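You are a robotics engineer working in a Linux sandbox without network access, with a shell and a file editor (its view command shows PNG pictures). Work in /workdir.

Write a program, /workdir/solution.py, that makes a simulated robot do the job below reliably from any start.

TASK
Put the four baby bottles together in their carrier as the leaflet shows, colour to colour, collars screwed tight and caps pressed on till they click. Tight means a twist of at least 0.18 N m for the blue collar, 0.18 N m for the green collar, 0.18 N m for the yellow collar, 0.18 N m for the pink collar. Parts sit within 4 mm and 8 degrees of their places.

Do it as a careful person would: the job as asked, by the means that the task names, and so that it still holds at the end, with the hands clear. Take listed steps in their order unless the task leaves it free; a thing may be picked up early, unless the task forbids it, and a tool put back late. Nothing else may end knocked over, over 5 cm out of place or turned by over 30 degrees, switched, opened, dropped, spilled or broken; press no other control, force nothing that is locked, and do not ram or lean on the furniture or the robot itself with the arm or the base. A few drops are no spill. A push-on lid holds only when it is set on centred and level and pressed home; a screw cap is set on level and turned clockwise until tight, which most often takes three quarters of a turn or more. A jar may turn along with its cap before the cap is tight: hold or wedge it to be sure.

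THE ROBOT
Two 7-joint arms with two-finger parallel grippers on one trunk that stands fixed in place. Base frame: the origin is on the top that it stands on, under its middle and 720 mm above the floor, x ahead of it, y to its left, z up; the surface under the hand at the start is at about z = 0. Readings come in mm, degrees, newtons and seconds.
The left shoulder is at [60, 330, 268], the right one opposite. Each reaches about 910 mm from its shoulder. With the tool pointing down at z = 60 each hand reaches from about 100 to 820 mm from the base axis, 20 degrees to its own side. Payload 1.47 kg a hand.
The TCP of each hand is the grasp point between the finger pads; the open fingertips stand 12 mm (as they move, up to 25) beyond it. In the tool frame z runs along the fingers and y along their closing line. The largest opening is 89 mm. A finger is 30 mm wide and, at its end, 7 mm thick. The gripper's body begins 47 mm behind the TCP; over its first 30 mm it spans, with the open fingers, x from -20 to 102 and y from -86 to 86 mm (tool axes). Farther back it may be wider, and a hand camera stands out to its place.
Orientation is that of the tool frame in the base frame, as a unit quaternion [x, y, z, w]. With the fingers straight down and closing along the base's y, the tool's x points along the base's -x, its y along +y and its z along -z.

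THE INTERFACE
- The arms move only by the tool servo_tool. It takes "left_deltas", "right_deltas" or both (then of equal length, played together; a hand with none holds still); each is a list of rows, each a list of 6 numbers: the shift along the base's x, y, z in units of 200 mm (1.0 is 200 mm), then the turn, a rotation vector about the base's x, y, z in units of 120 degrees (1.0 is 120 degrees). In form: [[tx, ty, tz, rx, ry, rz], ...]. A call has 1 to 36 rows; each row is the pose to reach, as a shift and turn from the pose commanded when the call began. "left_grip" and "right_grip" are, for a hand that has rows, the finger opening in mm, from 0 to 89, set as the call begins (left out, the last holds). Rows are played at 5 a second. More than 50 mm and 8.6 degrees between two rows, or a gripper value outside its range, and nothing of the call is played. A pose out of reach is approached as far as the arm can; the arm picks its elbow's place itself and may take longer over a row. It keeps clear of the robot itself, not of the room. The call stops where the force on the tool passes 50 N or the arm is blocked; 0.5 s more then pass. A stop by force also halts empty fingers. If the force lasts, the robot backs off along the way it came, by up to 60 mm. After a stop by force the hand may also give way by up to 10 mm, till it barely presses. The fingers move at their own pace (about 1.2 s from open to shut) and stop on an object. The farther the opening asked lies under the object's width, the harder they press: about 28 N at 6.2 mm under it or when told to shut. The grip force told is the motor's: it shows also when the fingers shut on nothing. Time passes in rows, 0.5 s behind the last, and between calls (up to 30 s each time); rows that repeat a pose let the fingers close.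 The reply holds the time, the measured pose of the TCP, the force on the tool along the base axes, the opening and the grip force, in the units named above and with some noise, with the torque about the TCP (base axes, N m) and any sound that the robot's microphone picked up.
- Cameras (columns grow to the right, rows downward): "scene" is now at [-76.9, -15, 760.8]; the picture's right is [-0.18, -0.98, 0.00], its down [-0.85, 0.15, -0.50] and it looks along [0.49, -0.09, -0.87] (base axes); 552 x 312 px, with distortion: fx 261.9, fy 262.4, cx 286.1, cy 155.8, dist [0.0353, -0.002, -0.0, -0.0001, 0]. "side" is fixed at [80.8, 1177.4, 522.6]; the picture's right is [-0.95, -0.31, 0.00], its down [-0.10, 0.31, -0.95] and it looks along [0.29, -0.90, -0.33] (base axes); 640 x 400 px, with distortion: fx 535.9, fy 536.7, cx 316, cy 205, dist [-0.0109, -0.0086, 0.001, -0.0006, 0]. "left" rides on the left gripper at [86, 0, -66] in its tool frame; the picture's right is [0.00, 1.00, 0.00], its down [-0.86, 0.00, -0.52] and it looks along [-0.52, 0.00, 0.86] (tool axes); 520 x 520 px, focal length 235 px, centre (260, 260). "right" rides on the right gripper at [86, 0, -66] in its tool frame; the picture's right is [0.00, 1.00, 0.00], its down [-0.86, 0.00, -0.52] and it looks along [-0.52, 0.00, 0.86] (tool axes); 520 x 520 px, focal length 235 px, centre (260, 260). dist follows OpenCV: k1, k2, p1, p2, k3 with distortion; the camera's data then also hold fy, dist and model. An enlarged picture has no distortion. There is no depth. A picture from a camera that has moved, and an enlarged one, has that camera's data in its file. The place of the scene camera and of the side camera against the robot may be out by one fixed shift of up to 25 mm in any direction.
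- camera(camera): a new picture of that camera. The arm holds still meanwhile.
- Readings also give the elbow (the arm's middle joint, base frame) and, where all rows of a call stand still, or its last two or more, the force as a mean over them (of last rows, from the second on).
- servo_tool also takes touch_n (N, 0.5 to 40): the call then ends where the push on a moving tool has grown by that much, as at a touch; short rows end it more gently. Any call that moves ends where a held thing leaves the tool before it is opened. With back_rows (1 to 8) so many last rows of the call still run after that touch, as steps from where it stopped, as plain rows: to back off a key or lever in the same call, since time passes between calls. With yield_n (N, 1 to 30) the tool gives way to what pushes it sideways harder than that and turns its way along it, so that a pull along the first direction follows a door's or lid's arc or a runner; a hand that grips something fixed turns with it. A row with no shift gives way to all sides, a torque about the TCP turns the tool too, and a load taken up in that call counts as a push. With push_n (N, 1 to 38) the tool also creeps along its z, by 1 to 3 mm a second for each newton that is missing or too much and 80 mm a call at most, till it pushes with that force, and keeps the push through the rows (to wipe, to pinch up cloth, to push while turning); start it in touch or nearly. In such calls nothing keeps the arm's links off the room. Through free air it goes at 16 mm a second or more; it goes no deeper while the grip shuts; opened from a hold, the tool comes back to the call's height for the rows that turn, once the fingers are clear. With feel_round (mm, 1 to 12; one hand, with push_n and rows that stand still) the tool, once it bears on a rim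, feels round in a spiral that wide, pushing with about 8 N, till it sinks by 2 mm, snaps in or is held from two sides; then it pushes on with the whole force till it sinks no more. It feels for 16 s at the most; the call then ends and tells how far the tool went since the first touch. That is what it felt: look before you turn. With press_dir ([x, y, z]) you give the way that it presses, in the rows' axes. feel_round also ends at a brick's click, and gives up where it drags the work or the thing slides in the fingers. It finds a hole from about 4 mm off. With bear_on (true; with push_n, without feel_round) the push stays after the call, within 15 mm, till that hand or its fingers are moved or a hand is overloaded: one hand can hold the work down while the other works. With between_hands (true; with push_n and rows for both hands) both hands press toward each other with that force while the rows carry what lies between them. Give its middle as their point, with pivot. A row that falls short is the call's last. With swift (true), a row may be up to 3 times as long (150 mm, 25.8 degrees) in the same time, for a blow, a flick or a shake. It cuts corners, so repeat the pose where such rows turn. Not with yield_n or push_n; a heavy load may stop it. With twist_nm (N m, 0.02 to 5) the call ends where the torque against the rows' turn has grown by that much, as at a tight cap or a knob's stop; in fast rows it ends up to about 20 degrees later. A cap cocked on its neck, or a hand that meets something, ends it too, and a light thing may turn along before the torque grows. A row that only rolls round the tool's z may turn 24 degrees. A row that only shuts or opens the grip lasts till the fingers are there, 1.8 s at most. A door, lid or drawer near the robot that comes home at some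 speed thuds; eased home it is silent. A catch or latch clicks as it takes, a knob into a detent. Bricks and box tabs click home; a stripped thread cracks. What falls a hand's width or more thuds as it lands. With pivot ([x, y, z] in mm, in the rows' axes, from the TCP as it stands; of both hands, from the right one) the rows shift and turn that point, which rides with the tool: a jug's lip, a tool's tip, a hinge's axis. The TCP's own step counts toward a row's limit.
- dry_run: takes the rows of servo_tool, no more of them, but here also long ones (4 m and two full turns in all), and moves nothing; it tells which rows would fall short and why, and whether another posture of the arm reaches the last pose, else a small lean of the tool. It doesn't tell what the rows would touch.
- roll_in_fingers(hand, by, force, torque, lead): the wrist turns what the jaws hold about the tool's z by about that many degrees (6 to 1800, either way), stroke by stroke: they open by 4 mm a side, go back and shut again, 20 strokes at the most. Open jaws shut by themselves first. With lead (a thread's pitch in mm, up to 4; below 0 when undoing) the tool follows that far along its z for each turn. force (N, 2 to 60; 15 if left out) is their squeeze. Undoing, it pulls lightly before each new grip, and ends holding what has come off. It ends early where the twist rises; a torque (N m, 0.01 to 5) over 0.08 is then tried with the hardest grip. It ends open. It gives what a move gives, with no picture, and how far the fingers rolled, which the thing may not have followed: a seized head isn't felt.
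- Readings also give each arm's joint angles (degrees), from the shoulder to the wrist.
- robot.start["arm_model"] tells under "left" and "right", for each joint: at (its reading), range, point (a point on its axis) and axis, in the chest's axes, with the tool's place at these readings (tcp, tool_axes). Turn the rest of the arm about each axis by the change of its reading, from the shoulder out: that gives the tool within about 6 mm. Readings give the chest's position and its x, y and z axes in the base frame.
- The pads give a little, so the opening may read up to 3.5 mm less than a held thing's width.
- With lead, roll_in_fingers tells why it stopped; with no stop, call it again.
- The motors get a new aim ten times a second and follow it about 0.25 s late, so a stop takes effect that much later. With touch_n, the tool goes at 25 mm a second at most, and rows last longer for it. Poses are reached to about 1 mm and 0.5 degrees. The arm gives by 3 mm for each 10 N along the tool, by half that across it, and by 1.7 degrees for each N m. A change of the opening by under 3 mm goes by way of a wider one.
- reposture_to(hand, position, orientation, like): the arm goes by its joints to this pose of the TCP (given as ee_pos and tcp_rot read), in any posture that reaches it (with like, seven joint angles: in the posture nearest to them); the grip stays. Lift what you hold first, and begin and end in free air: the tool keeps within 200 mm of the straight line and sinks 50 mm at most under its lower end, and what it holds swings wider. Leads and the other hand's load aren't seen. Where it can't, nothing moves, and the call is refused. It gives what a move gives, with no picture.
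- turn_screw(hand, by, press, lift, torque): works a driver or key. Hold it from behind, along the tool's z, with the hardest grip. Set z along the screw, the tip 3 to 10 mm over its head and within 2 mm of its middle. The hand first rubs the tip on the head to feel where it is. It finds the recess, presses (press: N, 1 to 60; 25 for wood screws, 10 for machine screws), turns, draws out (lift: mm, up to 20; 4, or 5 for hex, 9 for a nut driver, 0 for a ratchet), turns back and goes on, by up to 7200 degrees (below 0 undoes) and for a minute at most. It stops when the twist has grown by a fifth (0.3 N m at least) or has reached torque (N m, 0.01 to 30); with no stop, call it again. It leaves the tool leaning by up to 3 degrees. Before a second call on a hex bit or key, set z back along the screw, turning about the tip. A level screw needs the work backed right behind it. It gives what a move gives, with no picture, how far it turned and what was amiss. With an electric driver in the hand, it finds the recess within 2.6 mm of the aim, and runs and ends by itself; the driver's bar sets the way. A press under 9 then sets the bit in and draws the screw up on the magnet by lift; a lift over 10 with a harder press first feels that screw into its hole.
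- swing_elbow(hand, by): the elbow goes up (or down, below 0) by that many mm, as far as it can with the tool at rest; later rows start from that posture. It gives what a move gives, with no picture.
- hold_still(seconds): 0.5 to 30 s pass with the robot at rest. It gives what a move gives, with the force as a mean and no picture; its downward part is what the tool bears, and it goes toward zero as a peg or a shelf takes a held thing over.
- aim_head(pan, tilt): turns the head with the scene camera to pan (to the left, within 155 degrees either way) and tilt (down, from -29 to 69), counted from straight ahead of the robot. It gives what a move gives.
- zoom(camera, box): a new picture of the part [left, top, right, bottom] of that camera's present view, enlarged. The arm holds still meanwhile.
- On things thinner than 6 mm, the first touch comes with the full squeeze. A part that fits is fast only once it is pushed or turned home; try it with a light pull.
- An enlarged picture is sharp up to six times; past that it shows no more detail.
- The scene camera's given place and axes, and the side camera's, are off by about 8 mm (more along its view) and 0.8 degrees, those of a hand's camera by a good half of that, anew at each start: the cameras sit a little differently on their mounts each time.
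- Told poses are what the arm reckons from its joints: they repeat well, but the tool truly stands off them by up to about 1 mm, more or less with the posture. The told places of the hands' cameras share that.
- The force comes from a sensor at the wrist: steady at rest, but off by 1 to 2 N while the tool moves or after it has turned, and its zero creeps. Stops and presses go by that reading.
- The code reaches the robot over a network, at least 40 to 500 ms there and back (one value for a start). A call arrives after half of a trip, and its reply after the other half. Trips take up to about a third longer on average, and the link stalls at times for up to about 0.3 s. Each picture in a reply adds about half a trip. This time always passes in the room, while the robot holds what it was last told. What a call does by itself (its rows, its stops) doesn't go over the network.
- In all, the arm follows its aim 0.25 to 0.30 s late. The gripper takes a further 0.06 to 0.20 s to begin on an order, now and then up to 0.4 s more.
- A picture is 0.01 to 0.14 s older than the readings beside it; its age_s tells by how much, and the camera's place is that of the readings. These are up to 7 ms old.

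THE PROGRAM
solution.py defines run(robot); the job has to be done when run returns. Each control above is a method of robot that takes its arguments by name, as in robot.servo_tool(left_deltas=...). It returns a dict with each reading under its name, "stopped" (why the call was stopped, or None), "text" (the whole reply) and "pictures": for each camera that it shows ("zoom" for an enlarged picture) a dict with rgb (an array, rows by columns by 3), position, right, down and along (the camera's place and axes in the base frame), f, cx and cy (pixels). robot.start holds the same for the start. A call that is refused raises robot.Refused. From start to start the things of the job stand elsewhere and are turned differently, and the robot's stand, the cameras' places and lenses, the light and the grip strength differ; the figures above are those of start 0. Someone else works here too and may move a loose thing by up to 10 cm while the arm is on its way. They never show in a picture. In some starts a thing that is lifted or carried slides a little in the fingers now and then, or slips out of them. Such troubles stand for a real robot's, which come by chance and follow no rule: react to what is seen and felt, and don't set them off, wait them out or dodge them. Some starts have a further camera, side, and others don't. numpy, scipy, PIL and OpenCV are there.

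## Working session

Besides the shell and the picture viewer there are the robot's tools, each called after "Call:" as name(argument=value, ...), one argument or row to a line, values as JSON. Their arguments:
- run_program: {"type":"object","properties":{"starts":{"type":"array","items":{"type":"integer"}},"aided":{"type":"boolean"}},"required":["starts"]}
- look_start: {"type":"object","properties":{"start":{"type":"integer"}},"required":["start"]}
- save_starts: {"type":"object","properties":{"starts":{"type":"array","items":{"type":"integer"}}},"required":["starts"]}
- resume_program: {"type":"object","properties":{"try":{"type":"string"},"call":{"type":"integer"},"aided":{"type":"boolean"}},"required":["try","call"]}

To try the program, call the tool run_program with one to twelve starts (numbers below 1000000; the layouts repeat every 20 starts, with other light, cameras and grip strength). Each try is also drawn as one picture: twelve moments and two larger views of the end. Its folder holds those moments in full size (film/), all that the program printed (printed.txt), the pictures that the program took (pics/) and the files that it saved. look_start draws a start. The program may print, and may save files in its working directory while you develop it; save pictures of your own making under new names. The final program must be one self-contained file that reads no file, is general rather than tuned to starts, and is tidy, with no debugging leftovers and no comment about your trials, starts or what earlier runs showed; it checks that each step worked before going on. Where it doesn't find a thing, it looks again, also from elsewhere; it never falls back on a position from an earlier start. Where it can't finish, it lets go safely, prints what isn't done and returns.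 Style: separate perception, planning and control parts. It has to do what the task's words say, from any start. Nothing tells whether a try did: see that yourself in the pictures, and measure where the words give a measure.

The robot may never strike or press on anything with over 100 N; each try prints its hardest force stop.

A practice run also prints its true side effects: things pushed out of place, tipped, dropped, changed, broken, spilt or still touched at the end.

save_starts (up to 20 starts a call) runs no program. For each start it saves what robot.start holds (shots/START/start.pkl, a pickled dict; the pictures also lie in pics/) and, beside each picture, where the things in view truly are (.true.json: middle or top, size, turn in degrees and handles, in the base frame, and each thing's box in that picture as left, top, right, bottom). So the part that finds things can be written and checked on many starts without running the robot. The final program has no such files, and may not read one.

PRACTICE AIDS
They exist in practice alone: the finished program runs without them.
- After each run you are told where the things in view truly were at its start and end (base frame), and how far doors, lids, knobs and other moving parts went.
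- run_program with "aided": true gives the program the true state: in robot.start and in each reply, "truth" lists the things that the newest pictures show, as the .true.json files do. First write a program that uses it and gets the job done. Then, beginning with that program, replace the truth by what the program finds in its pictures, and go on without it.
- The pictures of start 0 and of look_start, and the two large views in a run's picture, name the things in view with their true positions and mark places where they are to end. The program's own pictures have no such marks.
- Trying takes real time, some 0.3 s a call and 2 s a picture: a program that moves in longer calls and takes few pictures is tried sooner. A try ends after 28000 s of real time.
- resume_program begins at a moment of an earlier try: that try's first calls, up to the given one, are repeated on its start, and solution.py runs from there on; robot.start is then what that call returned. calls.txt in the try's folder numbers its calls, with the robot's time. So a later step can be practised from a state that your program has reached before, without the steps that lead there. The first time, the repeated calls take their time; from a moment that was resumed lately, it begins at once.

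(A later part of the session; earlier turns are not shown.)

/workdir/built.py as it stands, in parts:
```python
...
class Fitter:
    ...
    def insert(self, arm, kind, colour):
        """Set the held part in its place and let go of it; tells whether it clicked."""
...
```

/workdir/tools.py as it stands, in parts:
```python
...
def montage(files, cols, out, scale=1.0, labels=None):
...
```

```bash
cd /workdir && cat src/b_fit.py
```

```text
# ======================================================================================
# Perception
# ======================================================================================


def soft_step(x, width):
    return np.clip(0.5 + x / (2 * width), 0, 1)


def tones(rgb):
    """Log brightness, redness and yellowness of each pixel."""
    r, g, b = np.log(cv2.GaussianBlur(rgb.astype(np.float32), (0, 0), 0.6) + 6).transpose(2, 0, 1)
    return np.dstack([(r + g + b) / 3, r - g, (r + g) / 2 - b])


def wood_tone(pictures):
    """The table's colour in a camera's pictures, against which all other colours are judged."""
    chroma = np.concatenate([tones(p["rgb"])[:300:3, ::3, 1:].reshape(-1, 2) for p in pictures])
    red, yellow = chroma.T
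    return np.median(chroma[(red > 0.1) & (red < 0.55) & (yellow > 0.25) & (yellow < 0.95)], 0)


def disc(diameter):
    return cv2.getStructuringElement(cv2.MORPH_ELLIPSE, (int(diameter) | 1,) * 2)


def patches(mask, seeds):
    """The connected pieces of a mask that hold a seed."""
    labels, _ = ndimage.label(mask)
    return np.isin(labels, labels[seeds > 0]) & (mask > 0)


def cloth_mask(tone, stripe):
    """The towel's pixels: its red, and the mixtures of red and white next to that; a stripe is so many pixels wide."""
    _, red, yellow = cv2.GaussianBlur(tone, (0, 0), 0.3 + stripe / 25).transpose(2, 0, 1)
    stray = np.abs(yellow + 0.25 - 0.57 * red)
    mixed = np.uint8((red > -0.03) & (stray < 0.08) | (red > 0.42) & (stray < 0.14))
    cloth = patches(cv2.morphologyEx(mixed, cv2.MORPH_OPEN, disc(stripe / 4)), cv2.erode(mixed & (red > 0.42), disc(stripe)))
    return np.uint8(ndimage.binary_fill_holes(cv2.morphologyEx(np.uint8(cloth), cv2.MORPH_CLOSE, disc(stripe))))


def paint_shares(tone):
    """How surely each pixel has each paint or is glass, from its hue against the wood's; last, its lightness."""
    light, red, yellow = tone.transpose(2, 0, 1)
    off_grey = red - 0.52 * yellow
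    rich = soft_step(yellow - 0.19, 0.1)
    reddish = soft_step(red - 0.17 * yellow + 0.005, 0.04)
    return np.dstack([
        soft_step(-0.6 * red - 0.8 * yellow - 0.69, 0.13) * soft_step(-yellow - 0.5, 0.08),
        soft_step(-off_grey - 0.22, 0.12) * soft_step(yellow + 0.5, 0.08) * soft_step(-red - 0.2, 0.06),
        rich * (1 - reddish) * soft_step(red + 0.25, 0.05),
        soft_step(off_grey - 0.19, 0.1) * soft_step(-yellow - 0.02, 0.07),
        rich * reddish * soft_step(0.12 + 0.3 * yellow - red, 0.05),
        soft_step(-yellow - 0.22, 0.08) * soft_step(yellow + 0.85, 0.1) * soft_step(0.16 - np.abs(off_grey), 0.05),
        light / 0.6]).astype(np.float32)


def camera_axes(picture):
    return Rotation.from_matrix(np.array([picture["right"], picture["down"], picture["along"]]).T).as_matrix()


class Lens:
    """One hand's camera: how it rides on the tool, how far it is off that, and its colour cast."""

    def __init__(self, picture, tool):
        position, rotation = tool
        self.place = (np.array(picture["position"]) - position) @ rotation
        self.axes = rotation.T @ camera_axes(picture)
        self.focal, self.width = picture["f"], len(picture["rgb"])
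        self.error = np.zeros(6)
        self.wood = wood_tone([picture])

    def on(self, tool):
        """The camera's place and axes for a pose of the tool."""
        position, rotation = tool
        eye = position + rotation @ (self.place + self.axes @ self.error[:3])
        return eye, rotation @ self.axes @ Rotation.from_rotvec(self.error[3:]).as_matrix()

    def frame(self, tool, points):
        """The square of the picture that holds the points."""
        eye, axes = self.on(tool)
        local = (points - eye) @ axes
        pixels = np.clip(self.width / 2 + self.focal * local[:, :2] / np.maximum(local[:, 2:], 1), 0, self.width)
        half = max(np.ptp(pixels, axis=0).max(), self.width / 6) / 2
        middle = np.clip((pixels.min(0) + pixels.max(0)) / 2, half, self.width - half)
        return [*map(float, middle - half), *map(float, middle + half)]


class View:
    """A picture from a hand camera, with the means to go between it and the room."""

    def __init__(self, picture, lens, tcp, opening):
        self.picture, self.lens, self.opening = picture, lens, opening
        self.tool = (np.array(tcp, float), camera_axes(picture) @ lens.axes.T)
        self.focal = picture["f"]
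        self.centre = np.array([picture["cx"], picture["cy"]]) - 0.5
        self.extent = np.array(picture["rgb"].shape[1::-1])
        self.remount()
        self.recolour()

    def recolour(self):
        """Take over the lens's present colour cast."""
        self.tones = tones(self.picture["rgb"])
        self.tones[..., 1:] -= self.lens.wood
        self.cloth = cloth_mask(self.tones, min(8 * self.focal / self.eye[2], 40))
        self.paints = paint_shares(self.tones) * (1 - self.cloth[..., None])

    def remount(self):
        """Take over the lens's present correction."""
        self.eye, self.axes = self.lens.on(self.tool)
        self.open = self._unobstructed()

    def _unobstructed(self):
        mask = np.ones(self.extent[::-1], np.uint8)
        position, rotation = self.tool
        pick = np.array(np.meshgrid([0, 1], [0, 1], [0, 1])).reshape(3, -1).T
        for low, high in gripper_boxes(self.opening)[:-3]:
            corners = np.where(pick, high + 0.7, low - 0.7) @ rotation.T + position
            if self.depth(corners).min() > 3:
                hull = cv2.convexHull(np.clip(self.project(corners), -2e4, 2e4).astype(np.int32))
                cv2.fillConvexPoly(mask, hull, 0)
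        return mask

    def depth(self, points):
        return (points - self.eye) @ self.axes[:, 2]

    def project(self, points):
        local = (points - self.eye) @ self.axes
        depth = local[..., 2:]
        return np.where(depth > 1, self.centre + self.focal * local[..., :2] / np.maximum(depth, 1), -1e4)

    def sample(self, image, pixels, smooth=True):
        grid = pixels.reshape(-1, pixels.shape[-2], 2).astype(np.float32)
        mode = cv2.INTER_LINEAR if smooth else cv2.INTER_NEAREST
        return cv2.remap(image, grid, None, mode).reshape(pixels.shape[:-1] + image.shape[2:])

    def sees(self, points):
        return self.sample(self.open, self.project(points), smooth=False) > 0

    def shows_cloth(self, points):
        return self.sample(self.cloth, self.project(points), smooth=False) > 0


@dataclass
class Scan:
    """How much like each predicted edge the picture looks, at a row of offsets across it."""
    view: View
    points: np.ndarray
    gradients: np.ndarray
    offsets: np.ndarray
    response: np.ndarray
    paint: np.ndarray
    contrast: np.ndarray
    inside: np.ndarray

    REACH = 9
    BAND = 2


def scan_edges(view, body, others, step):
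    """Search the picture across the body's visible edges, in steps of so many mm."""
    distance = np.linalg.norm(body.middle - view.eye)
    if view.depth(body.middle) < 0.3 * distance:
        return None
    reliance = np.clip(step, 0.3, 1.0)
    step = max(step, 0.6 * view.depth(body.middle) / view.focal)
    edges = body.edges(view.eye, float(np.clip(np.round(2.5 * step), 2.5, 5.0)))
    edges = edges[view.sees(edges.points) & ~view.shows_cloth(edges.points + 2 * edges.inward)]
    edges = edges[~blocked(edges.points, view.eye, others)]
    if len(edges.points) < 8:
        return None
    pixels = view.project(edges.points)
    across = unit(view.project(edges.points + 0.1 * edges.tangents) - pixels)[:, ::-1] * [1, -1]
    inward = ((view.project(edges.points + 0.1 * edges.inward) - pixels) * across).sum(1)
    across *= np.where(inward > 0, -1, 1)[:, None]
    local = (edges.points - view.eye) @ view.axes
    gradients = np.c_[across, -(across * local[:, :2]).sum(1) / local[:, 2]] @ view.axes.T
    ticks = np.arange(-Scan.REACH - Scan.BAND, Scan.REACH + Scan.BAND + 1) * step
    line = pixels[:, None] + (across * view.focal / local[:, 2:])[:, None] * ticks[:, None]

    def jump(values):
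        count, band = 2 * Scan.REACH + 1, Scan.BAND
        return sum(values[:, k:k + count] - values[:, band + 1 + k:band + 1 + k + count] for k in range(band)) / band

    painted = (edges.paint != UNPAINTED) & (edges.paint != GLASS)
    share = np.take_along_axis(view.sample(view.paints, line), edges.paint[:, None, None], 2)[..., 0]
    contrast = np.clip(jump(share), -1, 1) * painted[:, None]
    change = np.linalg.norm(jump(view.sample(view.tones, line)) * [1.0, 2.0, 1.6], axis=2)
    change = change / (change + 0.1 + 0.15 * min(step, 1.0))
    inside = ndimage.uniform_filter1d(share, 3, axis=1)[:, :2 * Scan.REACH + 1].clip(0, 1)
    trust = painted[:, None] * reliance
    response = trust * (change * (0.25 + 0.75 * inside) + 0.8 * contrast) + (1 - trust) * 0.7 * change
    clear = ndimage.minimum_filter1d(view.sample(view.open, line, smooth=False), 2 * Scan.BAND + 1, axis=1)
    response = np.maximum(response, 0) * clear[:, Scan.BAND:-Scan.BAND]
    return Scan(view, edges.points, gradients, ticks[Scan.BAND:-Scan.BAND], response, edges.paint, contrast, inside)


def match_edges(scan, expected, window):
    """The offset of the best edge near the expected one, and the weight it deserves."""
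    step = scan.offsets[1] - scan.offsets[0]
    nearness = np.exp(-0.5 * ((scan.offsets - expected[:, None]) / (window * step)) ** 2)
    padded = np.pad(scan.response, ((0, 0), (1, 1)), constant_values=np.inf)
    peaks = (scan.response >= padded[:, :-2]) & (scan.response > padded[:, 2:])
    rating = scan.response * peaks * nearness
    best = np.clip(rating.argmax(1), 1, len(scan.offsets) - 2)
    rows = np.arange(len(best))
    before, peak, after = (scan.response[rows, best + k] for k in (-1, 0, 1))
    found = scan.offsets[best] + step * np.clip(0.5 * (after - before) / (2 * peak - before - after + 1e-6), -1, 1)
    weight = np.minimum(rating[rows, best], 0.8) / (1 + ((found - expected) / (0.5 * window * step)) ** 2)
    return found, weight / (2.5 * step) ** 2


def solve_edges(scans, jacobians, stiffness, pull):
    """The small motion that lays the predicted edges on the seen ones, against a Gaussian prior."""
    motion = np.zeros(len(pull))
    for window in (7, 5, 3.5, 2.5, 2, 2):
        normal, target = stiffness.copy(), stiffness @ pull
        for scan, jacobian in zip(scans, jacobians):
            found, weight = match_edges(scan, jacobian @ motion, window)
            normal += (jacobian.T * weight) @ jacobian
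            target += (jacobian.T * weight) @ found
        motion = np.linalg.solve(normal, target)
    return motion


def motion_jacobian(scan, pivot):
    return np.c_[scan.gradients, np.cross(scan.points - pivot, scan.gradients)]


def looseness(shift, turn, frame=np.eye(3)):
    """A prior's stiffness from how far (mm, degrees) a body may be off along and about frame's axes."""
    stiffness = np.zeros((6, 6))
    stiffness[:3, :3] = frame / np.broadcast_to(shift, 3) ** 2 @ frame.T
    stiffness[3:, 3:] = frame / np.radians(np.broadcast_to(turn, 3)) ** 2 @ frame.T
    return stiffness


def nudged(body, motion):
    """The body after a small shift and a turn about its middle."""
    rotation = Rotation.from_rotvec(motion[3:]).as_matrix()
    return body.moved(rotation, body.middle + motion[:3] - rotation @ body.middle)


def fit_body(views, body, others, stiffness, steps):
    """Move the body till its edges lie on those in the pictures, searching ever more finely."""
    total = np.zeros(6)
    for step in steps:
        scans = [s for s in (scan_edges(v, body, others, step) for v in views) if s]
        if not scans:
            break
        motion = solve_edges(scans, [motion_jacobian(s, body.middle) for s in scans], stiffness, -total)
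        body = nudged(body, motion)
        total += motion
    return body



SNUG = 0.33


def snugness(view, body, others):
    """How exactly the body's edges lie on those in a close picture."""
    scan = scan_edges(view, body, others, 0.25)
    if not scan:
        return 0.0
    peaks = scan.response >= ndimage.maximum_filter1d(scan.response, 5, axis=1)
    return float((np.minimum(scan.response, 0.55) * peaks * np.exp(-0.5 * (scan.offsets / 0.45) ** 2)).max(1).mean())


def fit_closely(view, guess, others, stiffness):
    """Fit a part to one close picture, starting from many leans and depths, which such a picture tells worst."""
    def rating(part):
        motion = np.r_[part.middle - guess.middle, np.cross(guess.axis, part.axis)]
        return snugness(view, part, others) - 0.006 * min(np.sqrt(motion @ stiffness @ motion), 4)

    def best_near(part, leans, depths, steps, *extra):
        starts = [nudged(part, np.r_[depth * ray, lean * hinge]) for lean, depth in product(leans, depths)]
        return max((fit_body([view], start, others, stiffness, steps) for start in [*starts, *extra]), key=rating)

    ray, rough = unit(guess.middle - view.eye), (1.2, 0.6, 0.4, 0.3)
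    hinge = unit(np.cross(guess.axis, ray)) * np.radians(min(200 / guess.size, 6))
    best = best_near(guess, range(-3, 4), (0, -5, 5), rough, guess.upright())
    for _ in range(2):
        if snugness(view, best, others) < SNUG:
            best = best_near(fit_body([view], best, others, stiffness, (2.5, 1.5)), range(-5, 6), (0, -8, 8), rough, best)
    return best_near(best, (-0.4, 0, 0.4), (0, -2, 2), (0.4, 0.3, 0.2, 0.2))


ALL_WAYS = [UP, -UP] + [about(heading(360 * k / count), tilt) @ UP
                        for tilt, count in ((50, 8), (88, 12), (115, 10)) for k in range(count)]


def fit_any_way(view, guess, others, stiffness):
    """Fit a part to one close picture, whichever way it points; the guess has the benefit of the doubt."""
    def promise(part):
        return snugness(view, part, others) + 0.15 * weigh([view], part, others, 1.0).score

    first = fit_closely(view, guess, others, stiffness)
    turned = [fit_body([view], first.pointing(axis), others, looseness(8, 15), (2.5, 1.5, 0.8, 0.5)) for axis in ALL_WAYS]
    starts = [first.pointing(-first.axis), *sorted(turned, key=promise)[-3:]]
    rivals = [fit_closely(view, start, others, stiffness) for start in starts]
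    return max([first, *rivals], key=lambda part: snugness(view, part, others) + 0.025 * (part is first))
```

```bash
cd /workdir && cat pv pw; grep -n "trace_towel\|put_back\|on_towel\|next_transfer" runs/032_start93/log.txt | cut -c1-260
```

```text
#!/usr/bin/env python
# pv RUN call...: the pictures taken at (or first after) those calls -> view/a.png
import sys,re,glob,os
sys.path.insert(0,'/workdir'); import tools, numpy as np, cv2
from PIL import Image
ims=[];lab=[];run=None
for a in sys.argv[1:]:
    if '_start' in a:
        run=f'/workdir/runs/{a}'
        P=[(int(m[1]),int(m[2])) for l in open(run+'/log.txt') if (m:=re.match(r'#(\d+) \[\d+\]   (?:zoom|camera) (\d+)',l))]
        have=sorted((int(os.path.basename(f).split('_')[0]),f) for f in glob.glob(run+'/pics/*.png')); have=[h for h in have if h[0]>0]; continue
    n,k=next(p for p in P if p[0]>=int(a)); ims.append(np.array(Image.open(have[k-1][1]).convert('RGB'))); lab.append(f'{run[-2:]} #{n}')
tools.montage(ims,min(4,len(ims)) if len(ims)!=6 else 3,'/workdir/view/a.png',0.6,lab)
#!/usr/bin/env python
# pw RUN from to [filter] [RUN from to filter]...: saved pictures by file number -> view/a.png
import sys,glob,os
sys.path.insert(0,'/workdir'); import tools, numpy as np, cv2
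from PIL import Image
a=sys.argv[1:]; ims=[];lab=[]
while a:
    run,lo,hi,flt=a[:4]; a=a[4:]
    for f in sorted(glob.glob(f'/workdir/runs/{run}/pics/*.png'),key=lambda f:int(os.path.basename(f).split('_')[0])):
        n=int(os.path.basename(f).split('_')[0])
        if int(lo)<=n<=int(hi) and (flt=='-' or flt in f):
            im=np.array(Image.open(f).convert('RGB')); s=360/max(im.shape[:2]); ims.append(cv2.resize(im,None,fx=s,fy=s,interpolation=cv2.INTER_AREA)); lab.append(f'{run[-2:]} #{n}')
print(lab); tools.montage(ims[:16],4,'/workdir/view/a.png',1,lab[:16])
98:#127 [161] trace_towel -> 4 views, middle [ 541.9 -564.1    0. ] cells 1420 touching []
101:#127 [161] next_transfer -> right green collar [ 535.2 -446.5   11.7] t2.2  lean 0 cost 2.2 open 63 goal [ 528.  -324.     9.5] t0
130:#154 [214] trace_towel -> 4 views, middle [ 530.7 -497.2    0. ] cells 2296 touching ['green collar']
131:#154 [214] next_transfer -> left green collar [ 528.9 -324.     9.5] t0.0  lean 28 cost 14.5 open 63 goal [480.  132.    9.5] t0
171:#195 [297] trace_towel -> 4 views, middle [ 538.4 -474.9    0. ] cells 2678 touching []
172:#195 [297] put_back home [ 541.9 -564.1    0. ] now [ 538.4 -474.9    0. ]
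173:#195 [297] on_towel [ 568. -240.    0.] 36 [array([ 0.,  0., 90.]), array([ -26.9, -304.1,  300. ]), array([ -26.9, -304.1,   50. ])]
174:#195 [297] on_towel -> right [ 568.  -252.    24.2] [98.7  0.   0. ]
191:#216 [336] trace_towel -> 4 views, middle [ 533.5 -580.6    0. ] cells 1242 touching []
192:#216 [336] on_towel [ 533.5 -580.6    0. ] 60 [array([ 0.,  0., 90.]), array([ 8.4, 16.5,  0. ])]
193:#216 [336] on_towel -> right [ 532.  -580.    20.8] [152.1   0.    0. ]
207:#234 [368] trace_towel -> 4 views, middle [ 539.6 -567.6    0. ] cells 1237 touching []
208:#234 [368] put_back -> True miss [2.3 3.6 0. ]
209:#234 [368] put_back home [ 541.9 -564.1    0. ] now [ 539.6 -567.6    0. ]
210:#234 [368] put_back -> True miss [2.3 3.6 0. ]
```

View /workdir/runs/032_start93/film.png

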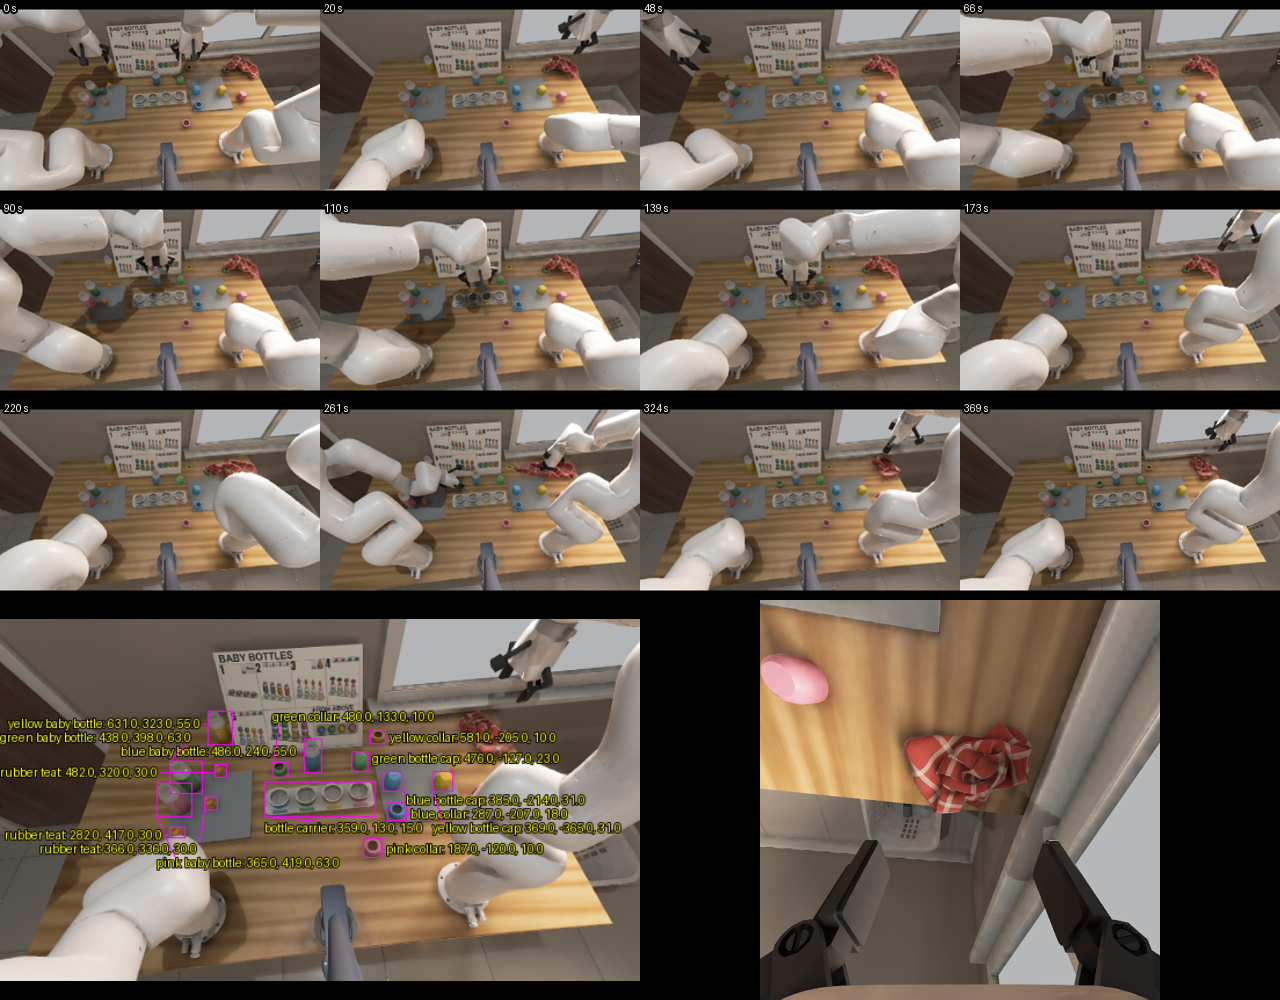

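```bash
cd /workdir && grep -n "trace_towel\|on_towel ->" runs/032_start159/log.txt | cut -c1-200; cat runs/032_start159/printed.txt | head; ./pv 032_start159 $(grep -B12 "trace_towel ->" runs/032_start159/log.txt | grep "camera" | head -4 | sed 's/#\([0-9]*\) .*/\1/' | tr '\n' ' '); python - <<'E'
import sys; sys.path.insert(0,'/workdir')
import re,glob,os,numpy as np,cv2,tools
from PIL import Image
run='/workdir/runs/032_start159'
have=sorted((int(os.path.basename(f).split('_')[0]),f) for f in glob.glob(run+'/pics/*.png'))
print(len(have), [os.path.basename(f) for _,f in have[-12:]])
ims=[np.array(Image.open(f).convert('RGB')) for _,f in have[-12:]]
ims=[cv2.resize(im[100:400,110:410],None,fx=1.5,fy=1.5) for im in ims[:4]]+[cv2.resize(im,(450,450)) for im in ims[5::2]]
tools.montage(ims,4,'/workdir/view/a.png',1)
E
```

```text
71:#93 [163] trace_towel -> 4 views, middle [ 526.3 -649.5    0. ] cells 1689 touching []
77:#93 [163] on_towel -> right [ 556.  -524.    24.2] [158.6   0.    0. ]
89:#103 [193] on_towel -> right [ 556.  -524.    24.2] [128.6   0.    0. ]
variant 1 tip [ 556. -512.    0.] middle [ 526.3 -649.5    0. ]
ABORTED by the development limits
calls 128 pics 40 clock 239 real 539 cpu 13 MB 422 cpus 2
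44 ['104_right.png', '108_right.png', '111_right.png', '115_right.png', '142_right.png', '143_zoom.png', '146_right.png', '147_zoom.png', '151_right.png', '152_zoom.png', '155_right.png', '156_zoom.png']
```

View /workdir/view/a.png

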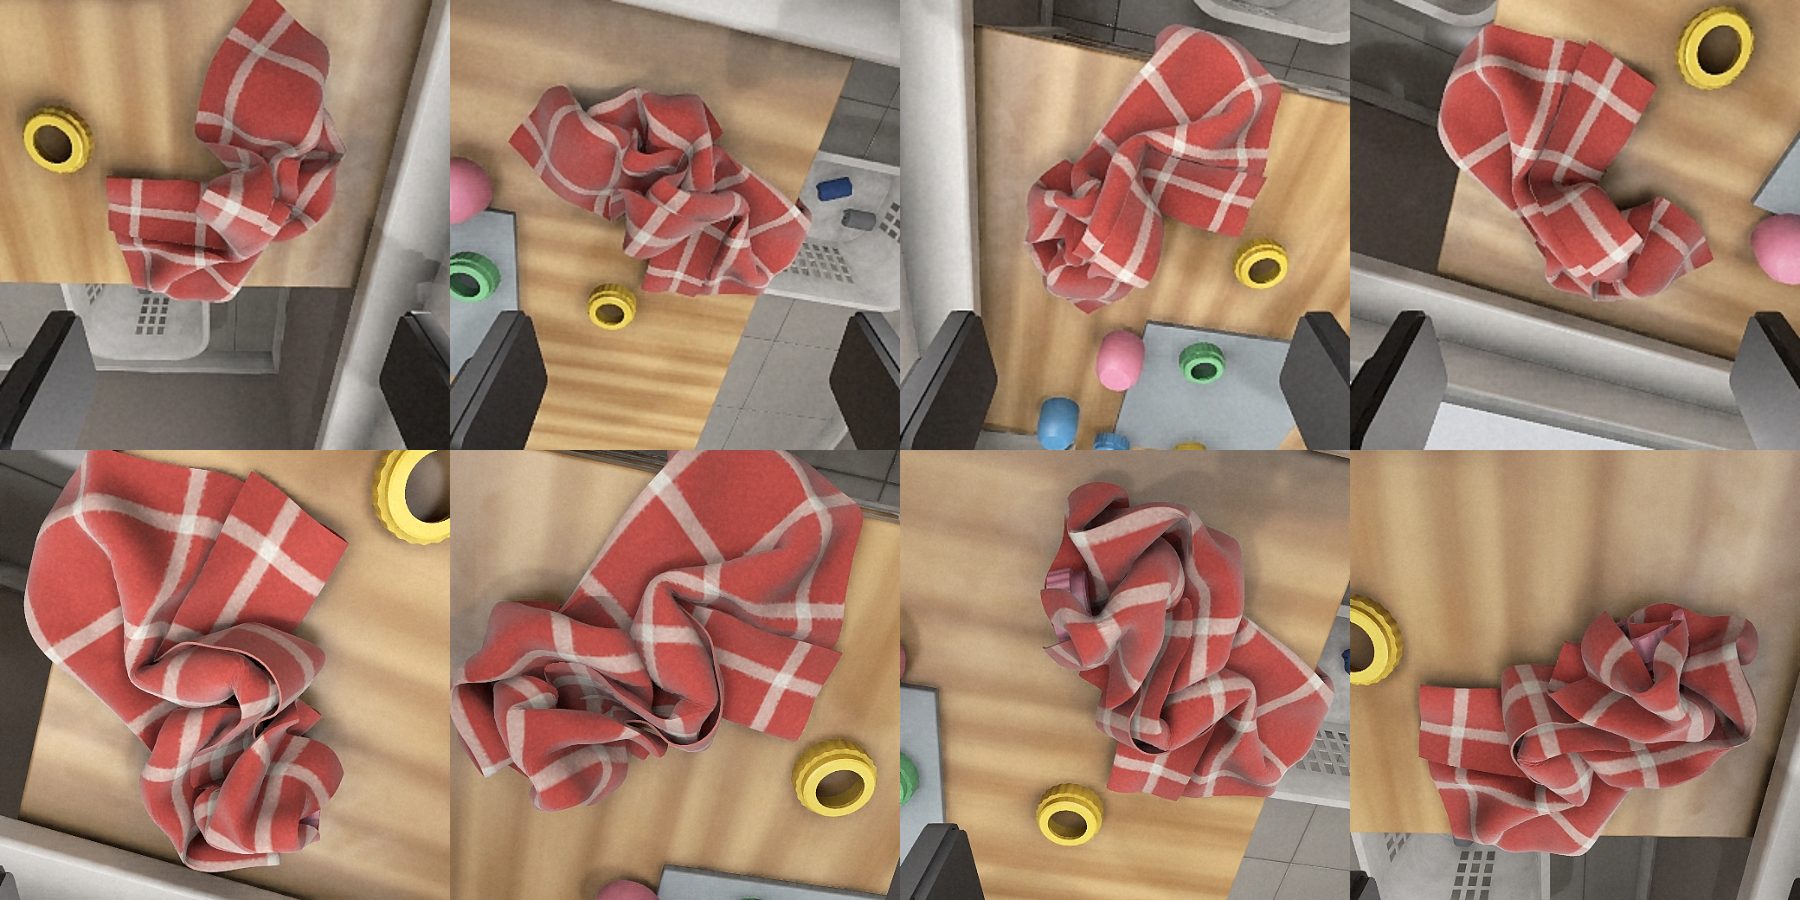

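```bash
cd /workdir && for r in $(ls runs | grep -E "_start(19|39|59|79|99|119|139|159|179|199)$"); do echo "== $r $(grep -c . runs/$r/calls.txt)"; head -c 300 runs/$r/printed.txt | tr '\n' '|'; echo; done; ./lg 031_start79 128 200 170 | grep -v "zoom\|camera" | head -40
```

```text
== 017_start39 195
Not done: bottle of the blue bottle, bottle of the green bottle, bottle of the yellow bottle, bottle of the pink bottle, teat of the blue bottle, teat of the green bottle, teat of the yellow bottle, teat of the pink bottle, collar of the blue bottle, collar of the green bottle, collar of the yellow 
== 018_start39 137
Not done: bottle of the blue bottle, bottle of the green bottle, bottle of the yellow bottle, bottle of the pink bottle, teat of the blue bottle, teat of the green bottle, teat of the yellow bottle, teat of the pink bottle, collar of the blue bottle, collar of the green bottle, collar of the yellow 
== 019_start39 158
Not done: bottle of the blue bottle, bottle of the green bottle, bottle of the yellow bottle, bottle of the pink bottle, teat of the blue bottle, teat of the green bottle, teat of the yellow bottle, teat of the pink bottle, collar of the blue bottle, collar of the green bottle, collar of the yellow 
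== 031_start119 126
variant 0 tip [ 556. -512.    0.] middle [ 527.  -650.1    0. ]|missing [('collar', 'pink')]|ABORTED by the development limits|calls 126 pics 36 clock 176 real 315 cpu 14 MB 466 cpus 2|
== 031_start79 149
variant 2 tip [ 556. -512.    0.] middle [ 527.4 -650.4    0. ]|missing [('collar', 'pink')]|ABORTED by the development limits|calls 149 pics 52 clock 199 real 339 cpu 15 MB 447 cpus 2|
== 031_start99 120
variant 1 tip [ 552. -512.    0.] middle [ 525.6 -649.4    0. ]|missing [('collar', 'pink')]|ABORTED by the development limits|calls 120 pics 36 clock 176 real 270 cpu 16 MB 465 cpus 2|
== 032_start139 109
variant 4 tip [ 556. -512.    0.] middle [ 525.9 -650.2    0. ]|ABORTED by the development limits|calls 109 pics 40 clock 179 real 252 cpu 15 MB 426 cpus 2|
== 032_start159 128
variant 1 tip [ 556. -512.    0.] middle [ 526.3 -649.5    0. ]|ABORTED by the development limits|calls 128 pics 40 clock 239 real 539 cpu 13 MB 422 cpus 2|
== 032_start179 128
variant 3 tip [ 556. -512.    0.] middle [ 526.6 -649.9    0. ]|ABORTED by the development limits|calls 128 pics 40 clock 196 real 472 cpu 13 MB 496 cpus 2|
== 032_start199 167
variant 2 tip [ 556. -512.    0.] middle [ 527.3 -649.5    0. ]|ABORTED by the development limits|calls 167 pics 56 clock 219 real 523 cpu 15 MB 448 cpus 2|
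#128 [156] trace_towel -> 4 views, middle [ 527.4 -650.4 0. ] cells 1687 touching []
#128 [156] _find -> 24 views, gone [] [0.83, 0.84, 0.56, 0.88, 0.83, 0.68, 0.8, 0.79, 0.66, 0.86, 0.68, 0.73, 0.7, 0.63, 0.6]
#128 [156] survey -> carrier [373.4 -69.4 -0. ] 90.0 leaflet [536.2 -54. 0. ] missing [(collar, pink)] [(left, array([3.8, 5.8, 5.4]), array([-0.4, 0.2, -0.1])), (right, 
 blue collar [ 487.3 -275.5 15.1] t9.4 ERR [1.3 0.5 0.1] tilt 13
 pink cap [ 509.6 -464.8 26.8] t9.8 ERR [ 0.6 -0.8 -0.2] tilt 11
#128 [156] on_towel [ 432. -684. 0.] 36 [array([ 0., 0., 90.]), array([-164.6, 43.6, 120. ]), array([-164.6, 43.6, 50. ])]
#128 [156] on_towel -> right [ 444. -684. 24.2] [137.3 0. 0. ]
#130 [166] r 18 {right_grip: 36.0} [ 443. -682.8 113.9] [137. 0. 0.] F [-0.1, -1.6, -2.2] Mz -0.01 w 35.5
#131 [171] r 13 {touch_n: 4} [ 444.5 -684.9 27.7] [137. 0. 0.] F [0.4, 0.0, 1.7] Mz -0.01 w 35.5 stopped in row 13: touch
#132 [174] r 8 {push_n: 7, right_grip: 0.0} [ 445.2 -684.7 27.6] [137. 0. 0.] F [-0.5, 1.8, 7.2] Mz 0.01 w 1.5
#133 [175] r 3 {} [ 444.6 -684.1 64.2] [137. 0. 0.] F [0.0, 0.1, -0.1] Mz 0.0 w 1.5
#134 [177] r 7 {} [ 278.8 -640.7 133.5] [137. 0. 0.] F [-0.1, 0.4, 0.0] Mz 0.0 w 1.5
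#135 [181] r 9 {touch_n: 3} [ 279.6 -640. 74.6] [137. 0. 0.] F [0.1, -0.2, -0.2] Mz 0.01 w 1.5
#136 [182] r 1 {right_grip: 46.0} [ 279.6 -640. 74.5] [137. 0. 0.] F [0.2, -0.1, -0.3] Mz 0.0 w 45.5
#137 [184] r 4 {} [ 279.5 -640.6 175. ] [137. 0. 0.] F [-0.1, -0.5, -0.6] Mz 0.0 w 45.5
#139 [188] r 19 {right_grip: 88.0} [ 527.6 -610.3 219.3] [-90. -0. -0.] F [-0.3, 0.0, 0.4] Mz 0.0 w 88.1
#142 [192] r 11 {right_grip: 88.0} [ 566.9 -643.6 220.4] [-169. 0. 0.] F [-0.3, -0.7, -0.5] Mz 0.0 w 88.1
#145 [195] r 13 {right_grip: 88.0} [ 534.2 -689.3 220. ] [101. 0. 0.] F [-0.2, -0.1, 0.6] Mz 0.0 w 88.1
#148 [199] r 11 {right_grip: 88.0} [ 489.8 -664.6 219.2] [21. -0. -0.] F [0.3, 0.6, 1.9] Mz 0.01 w 88.1
#149 [199] trace_towel -> 4 views, middle [ 436.6 -649.1 0. ] cells 2918 touching [yellow collar]
#149 [199] _find -> 4 views, gone []
```

```bash
cd /workdir && python - <<'E'
import sys; sys.path.insert(0,'/workdir')
import re,glob,os,numpy as np,cv2,tools
from PIL import Image
ims=[];lab=[]
for r,n in (('019_start39',4),('031_start79',4),('031_start119',2),('031_start99',2)):
    run='/workdir/runs/'+r
    have=sorted((int(os.path.basename(f).split('_')[0]),f) for f in glob.glob(run+'/pics/*.png'))
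    print(r,[os.path.basename(f) for _,f in have[-8:]])
    for k,f in have[-n:]:
        im=np.array(Image.open(f).convert('RGB'))
        ims.append(cv2.resize(im if 'zoom' in f else im[60:420,80:440],(420,420))); lab.append(f'{r[:3]}/{r[9:]} {k}')
tools.montage(ims,4,'/workdir/view/a.png',1,lab)
E
grep -v "zoom\|camera" runs/031_start119/log.txt | sed -n '/survey/,$p' | cut -c1-150 | head -12;  grep -v "zoom\|camera" runs/031_start99/log.txt | sed -n '/survey/,$p' | cut -c1-150 | head -12
```

```text
019_start39 ['150_right.png', '153_right.png', '157_right.png', '160_right.png', '174_right.png', '177_right.png', '180_right.png', '184_right.png']
031_start79 ['135_right.png', '139_right.png', '142_right.png', '149_right.png', '164_right.png', '168_right.png', '171_right.png', '174_right.png']
031_start119 ['110_right.png', '117_right.png', '121_right.png', '124_right.png', '140_right.png', '143_right.png', '146_right.png', '150_right.png']
031_start99 ['100_right.png', '107_right.png', '110_right.png', '114_right.png', '130_right.png', '133_right.png', '136_right.png', '143_right.png']
#105 [133] survey -> carrier [373.2 -69.7  -0. ] 89.8 leaflet [536.5 -54.    0. ] missing [('collar', 'pink')] [('left', array([-0. , -1.8, -5.7]), ar
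      blue collar [ 488.3 -274.7   15.6] t8.5 ERR [2.3 1.3 0.6] tilt 13
      pink cap [ 509.8 -464.7   27.5] t9.2 ERR [ 0.8 -0.7  0.5] tilt 11
#105 [133] on_towel [ 556. -512.    0.] 36 [array([ 0.,  0., 90.]), array([ -37.3, -177.3,  300. ]), array([ -37.3, -177.3,   50. ])]
#105 [133] on_towel -> right [ 556.  -524.    24.2] [143.7   0.    0. ]
#107 [143]    r 19 {'right_grip': 36.0}  [ 555.9 -523.9  113.2] [144.   0.   0.] F [-0.4, -0.6, -0.1] Mz 0.02 w 35.6 q [ -5  20 -18 112   8  49  10] 
#108 [147]    r 13 {'touch_n': 4}  [ 556.4 -524.3   43.4] [144.   0.   0.] F [0.3, 0.3, 0.0] Mz -0.01 w 35.6 q [ -6  28 -16 114  11  40   8] stopped i
#109 [150]    r 8 {'push_n': 7, 'right_grip': 0.0}  [ 557.8 -524.4   26.1] [144.   0.   0.] F [-0.9, 0.7, 5.8] Mz 0.0 w 0.0 q [ -7  30 -15 114  12  38
#110 [151]    r 3 {}  [ 556.8 -524.5   62.7] [144.   0.   0.] F [0.0, 0.1, -0.1] Mz -0.02 w 0.0 q [ -6  26 -16 113  10  42   8] 
#111 [155]    r 16 {}  [ 518.1 -700.7  133.8] [144.  -0.  -0.] F [-0.1, 0.0, 0.0] Mz 0.0 w 0.0 q [-21  30 -22  94  13  58 -11] 
#112 [158]    r 9 {'touch_n': 3}  [ 519.1 -701.6   74.9] [144.   0.  -0.] F [-0.1, -0.1, 0.2] Mz 0.0 w 0.0 q [-22  35 -20  97  14  51 -12] 
#113 [160]    r 1 {'right_grip': 46.0}  [ 519.2 -701.5   74.8] [144.   0.   0.] F [0.3, 0.0, 0.3] Mz 0.01 w 45.6 q [-22  35 -20  97  14  51 -12] 
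#96 [125] survey -> carrier [371.8 -70.5  -0. ] 90.2 leaflet [533.8 -54.7   0. ] missing [('collar', 'pink')] [('left', array([-1.4, -0.6,  1.5]), arr
      blue collar [ 484.9 -276.3   15.9] t10.8 ERR [-1.1 -0.3  0.9] tilt 13
      pink cap [ 507.7 -463.8   26.8] t8.7 ERR [-1.3  0.2 -0.2] tilt 11
#96 [125] on_towel [ 552. -512.    0.] 36 [array([ 0.,  0., 90.]), array([-256.4,  -97.4,  300. ]), array([-256.4,  -97.4,   50. ])]
#96 [125] on_towel -> right [ 552.  -524.    24.2] [143.5   0.    0. ]
#98 [138]    r 19 {'right_grip': 36.0}  [ 551.6 -524.5  113.9] [144.  -0.  -0.] F [-0.4, 0.8, 0.3] Mz -0.16 w 35.6 q [ -6  20 -17 112   7  49  10] 
#99 [142]    r 13 {'touch_n': 4}  [ 552.5 -524.3   42.6] [144.  -0.   0.] F [0.2, -0.1, 1.1] Mz 0.02 w 36.0 q [ -8  27 -15 114  10  39   8] stopped in
#100 [145]    r 8 {'push_n': 7, 'right_grip': 0.0}  [ 552.9 -524.6   25.1] [144.  -0.   0.] F [-0.9, 0.4, 6.7] Mz 0.02 w 0.0 q [ -8  29 -14 115  11  3
#101 [147]    r 3 {}  [ 551.9 -524.    60.8] [144.  -0.   0.] F [0.1, -0.1, -0.4] Mz 0.0 w 0.0 q [ -7  25 -15 114  10  42   8] 
#102 [151]    r 19 {}  [ 295.2 -621.3  134.3] [144.   0.  -0.] F [-0.2, -0.1, -0.1] Mz 0.02 w 0.0 q [-17 -12 -34 144  -9  46  -7] 
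#103 [154]    r 9 {'touch_n': 3}  [ 295.5 -621.7   74.3] [143.   0.   0.] F [0.0, 0.1, 0.0] Mz 0.0 w 0.0 q [-16  -2 -35 148  -2  34 -13] 
#104 [156]    r 1 {'right_grip': 46.0}  [ 295.4 -621.5   74.1] [143.   0.   0.] F [0.0, 0.1, 0.1] Mz -0.01 w 46.0 q [-16  -2 -35 148  -2  34 -13] 
```

View /workdir/view/a.png

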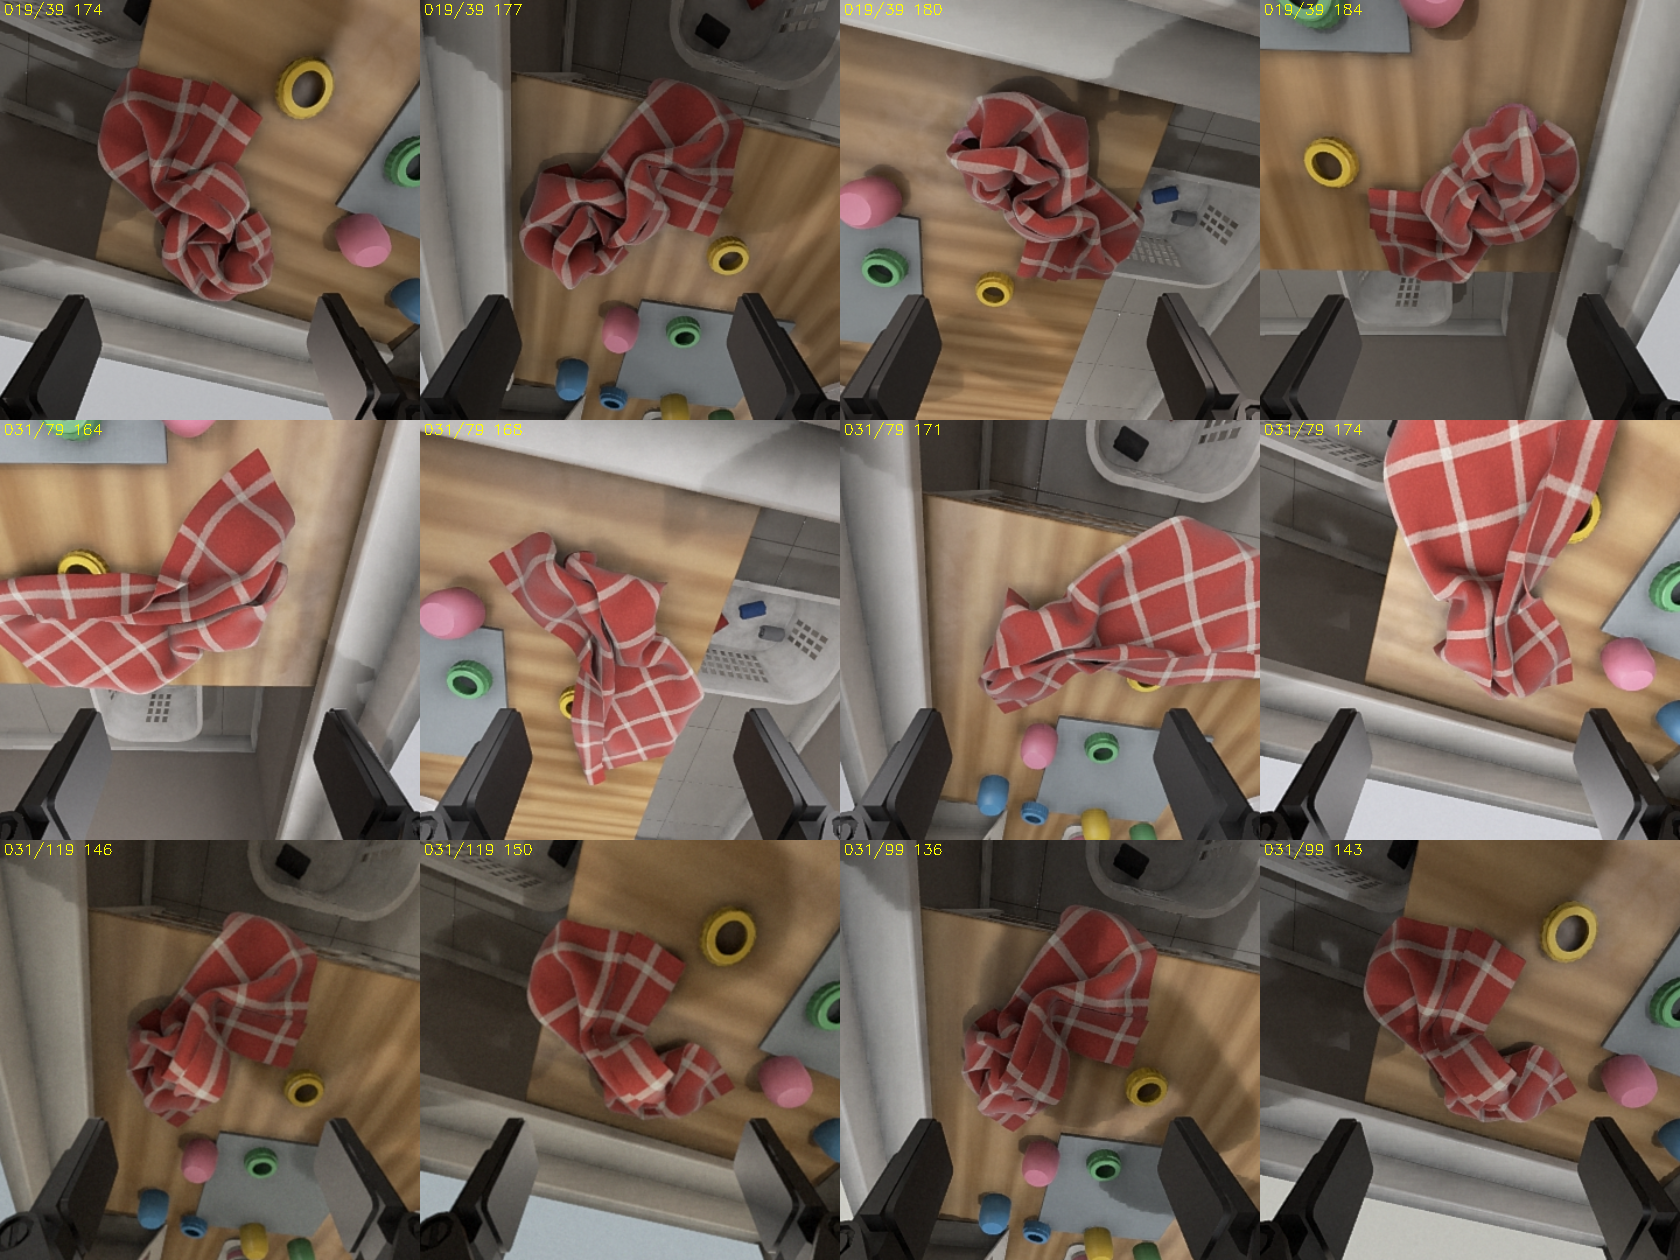

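```bash
cd /workdir && cat src/f_control.py; cat exp/ed.py
```

```text
# ======================================================================================
# Control
# ======================================================================================


class Mishap(Exception):
    """A step did not go as planned."""


class Arm:
    """One arm with its gripper and its camera."""
    GIVE = 0.3

    def __init__(self, robot, hand, readings):
        self.robot, self.hand, self.readings = robot, hand, readings
        self.lens = Lens(robot.start["pictures"][hand], self.pose)
        self.grip = None
        self.clicked = False
        self.slack = np.zeros(3)

    def _reading(self, name):
        return np.array(self.readings[f"{self.hand}_{name}"], float)

    @property
    def pose(self):
        return Pose(self._reading("ee_pos"), Rotation.from_quat(self._reading("tcp_rot")).as_matrix())

    @property
    def joints(self):
        return self._reading("joint angles")

    @property
    def opening(self):
        return float(self._reading("gripper_width"))

    @property
    def force(self):
        return self._reading("contact_force")

    @property
    def twist(self):
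        return float(self._reading("moment")[2])

    @property
    def holding(self):
        """Whether the fingers press, and are as far apart as the part that they took is wide."""
        return self.grip is not None and -5 < self.opening - self.grip.width < 4 and self._reading("gripper_force") > 2

    def _call(self, control, **arguments):
        try:
            reply = getattr(self.robot, control)(**arguments)
        except self.robot.Refused as refusal:
            raise Mishap(f"{control} was refused: {refusal}") from None
        self.readings.update(reply)
        self.clicked |= any(line.startswith("heard") and ("snap" in line or "click" in line) for line in reply["text"].splitlines())
        return reply

    def view(self, picture):
        return View(picture, self.lens, self.pose.position, self.opening)

    def look(self):
        return self.view(self._call("camera", camera=self.hand)["pictures"][self.hand])

    def zoom(self, points):
        return self.view(self._call("zoom", camera=self.hand, box=self.lens.frame(self.pose, points))["pictures"]["zoom"])

    def _rows(self, poses):
        """Shifts and turns, in mm and degrees, from where the tool is to each pose."""
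        here, rows, last = self.pose, [], np.zeros(3)
        for position, rotation in poses:
            turn = Rotation.from_matrix(rotation @ here.rotation.T).as_rotvec(degrees=True)
            last = min(turn, turn - 360 * unit(turn), key=lambda option: np.linalg.norm(option - last))
            rows.append(np.r_[position - here.position, last])
        return np.array(rows)

    def _deltas(self, rows):
        return {f"{self.hand}_deltas": (np.asarray(rows) / np.repeat([200, 120], 3)).tolist()}

    def _play(self, rows, opening=None, **options):
        if opening is not None:
            options[f"{self.hand}_grip"] = float(opening)
        reply = self._call("servo_tool", **self._deltas(rows), **options)
        self.slack *= not reply["stopped"]
        return reply

    def _steps(self, poses, stride):
        """Poses along the way through the given ones, a row's length apart."""
        corners = [self.pose, *poses]
        marks = np.r_[0, np.cumsum([(a.apart(b) / (stride, 8.0)).max() + 1e-6 for a, b in zip(corners, corners[1:])])]
        along = np.interp(np.linspace(0, marks[-1], int(marks[-1]) + 2)[1:], marks, np.arange(len(marks)))
        legs = np.minimum(along.astype(int), len(poses) - 1)
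        return [corners[leg].toward(corners[leg + 1], share) for leg, share in zip(legs, along - legs)]

    def can_follow(self, poses):
        chosen = [poses[k] for k in np.unique(np.linspace(0, len(poses) - 1, 36).round().astype(int))]
        try:
            return "fall short" not in self.robot.dry_run(**self._deltas(self._rows(chosen)))["text"]
        except self.robot.Refused:
            return False

    def check_grip(self):
        if self.grip and not self.holding:
            raise Mishap(f"the {self.grip.held.name} is not in the fingers, which stand at {self.opening:.0f} mm")

    def follow(self, poses, opening=None):
        """Go through the poses in free air."""
        while poses:
            poses = self._steps(poses, 24.0 if self.grip else 36.0)
            rows = self._rows(poses[:35])
            sharp = np.linalg.norm(np.diff(rows[:, 3:], axis=0), axis=1) > 8.5
            count = 1 + sharp.argmax() if sharp.any() else len(rows)
            stopped = self._play([*rows[:count], rows[count - 1]], opening)["stopped"]
            self.check_grip()
            if stopped or (self.pose.apart(poses[count - 1]) > (22, 8)).any():
                raise Mishap(f"the {self.hand} hand did not get through: {stopped or 'out of reach'}")
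            poses, opening = poses[count:], None

    def feel(self, goal, force, stride=8.0):
        """Go straight to goal, but stop at a touch of that force."""
        rows = self._rows(self._steps([goal], max(stride, self.pose.apart(goal)[0] / 30)))
        self._play([*rows, rows[-1]], touch_n=force)
        self.check_grip()

    def set_opening(self, opening):
        self._play(np.zeros((1, 6)), opening)

    def pinch(self):
        """Shut the fingers while their tips press lightly on what is under them; tells whether they caught some of it."""
        self._play(np.zeros((8, 6)), 0, push_n=7)
        self.rise(40)
        return self.opening > 0.8

    def pin(self):
        """Press on what is under the fingertips, and keep that up while the other hand works."""
        self._play(np.zeros((6, 6)), push_n=12, bear_on=True)

    def wipe(self, shift):
        """Move by shift with the fingertips pressing lightly."""
        self._play(np.outer([*np.linspace(0, 1, 10), 1], [*shift, 0, 0, 0]), push_n=4)

    def take_posture(self, joints):
        """Go over to the posture nearest to those joint angles, with the tool where it is."""
        self._call("reposture_to", hand=self.hand, position=self._reading("ee_pos").tolist(),
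                   orientation=self._reading("tcp_rot").tolist(), like=list(map(float, joints)))
        self.check_grip()

    def bear_down(self, centre, push):
        """Push down over centre, and make up for the arm's giving way sideways under that force."""
        self._play(np.zeros((3, 6)), push_n=min(push, 20))
        shift = (centre - self.pose.position + self.GIVE * self.force) * [1, 1, 0] * max(push / 20, 1)
        self.slack = shift.copy()
        self._play([np.r_[shift * share, 0, 0, 0] for share in (0.4, 0.7, 1, 1)], push_n=push)

    def turn(self, degrees, pace=20.0, **options):
        """Roll the tool clockwise, as seen from behind it; gives the angle made and whether the call was stopped."""
        before, count = self.pose.rotation, int(abs(degrees) / pace) + 1
        rows = [np.r_[0, 0, 0, before[:, 2] * degrees * k / count] for k in range(1, count + 1)]
        wrist = self.joints[6]
        stopped = self._play([*rows, rows[-1]], **options)["stopped"]
        made = Rotation.from_matrix(before.T @ self.pose.rotation).as_rotvec(degrees=True)[2]
        rough = (self.joints[6] - wrist) * (1 if self.hand == "right" else -1)
        return rough + (made - rough + 180) % 360 - 180, stopped

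    def rise(self, height):
        """Go up from the pose last commanded, which after bearing down lies under and beside the tool."""
        self._play([np.r_[height * share * UP - self.slack, 0, 0, 0] for share in (0.7, 1, 1)])
        self.slack = np.zeros(3)
def sub(p, old, new, n=1):
    t=open(p).read(); assert t.count(old)>=1, (p, old[:60]); open(p,'w').write(t.replace(old,new,n))
def between(p,a,b):
    t=open(p).read(); i=t.index(a); return t[i:t.index(b,i)]
A,B,C,D,P,F,G=('/workdir/src/'+n+'.py' for n in 'a_models b_fit c_find d_find e_plan f_control g_job'.split())
```

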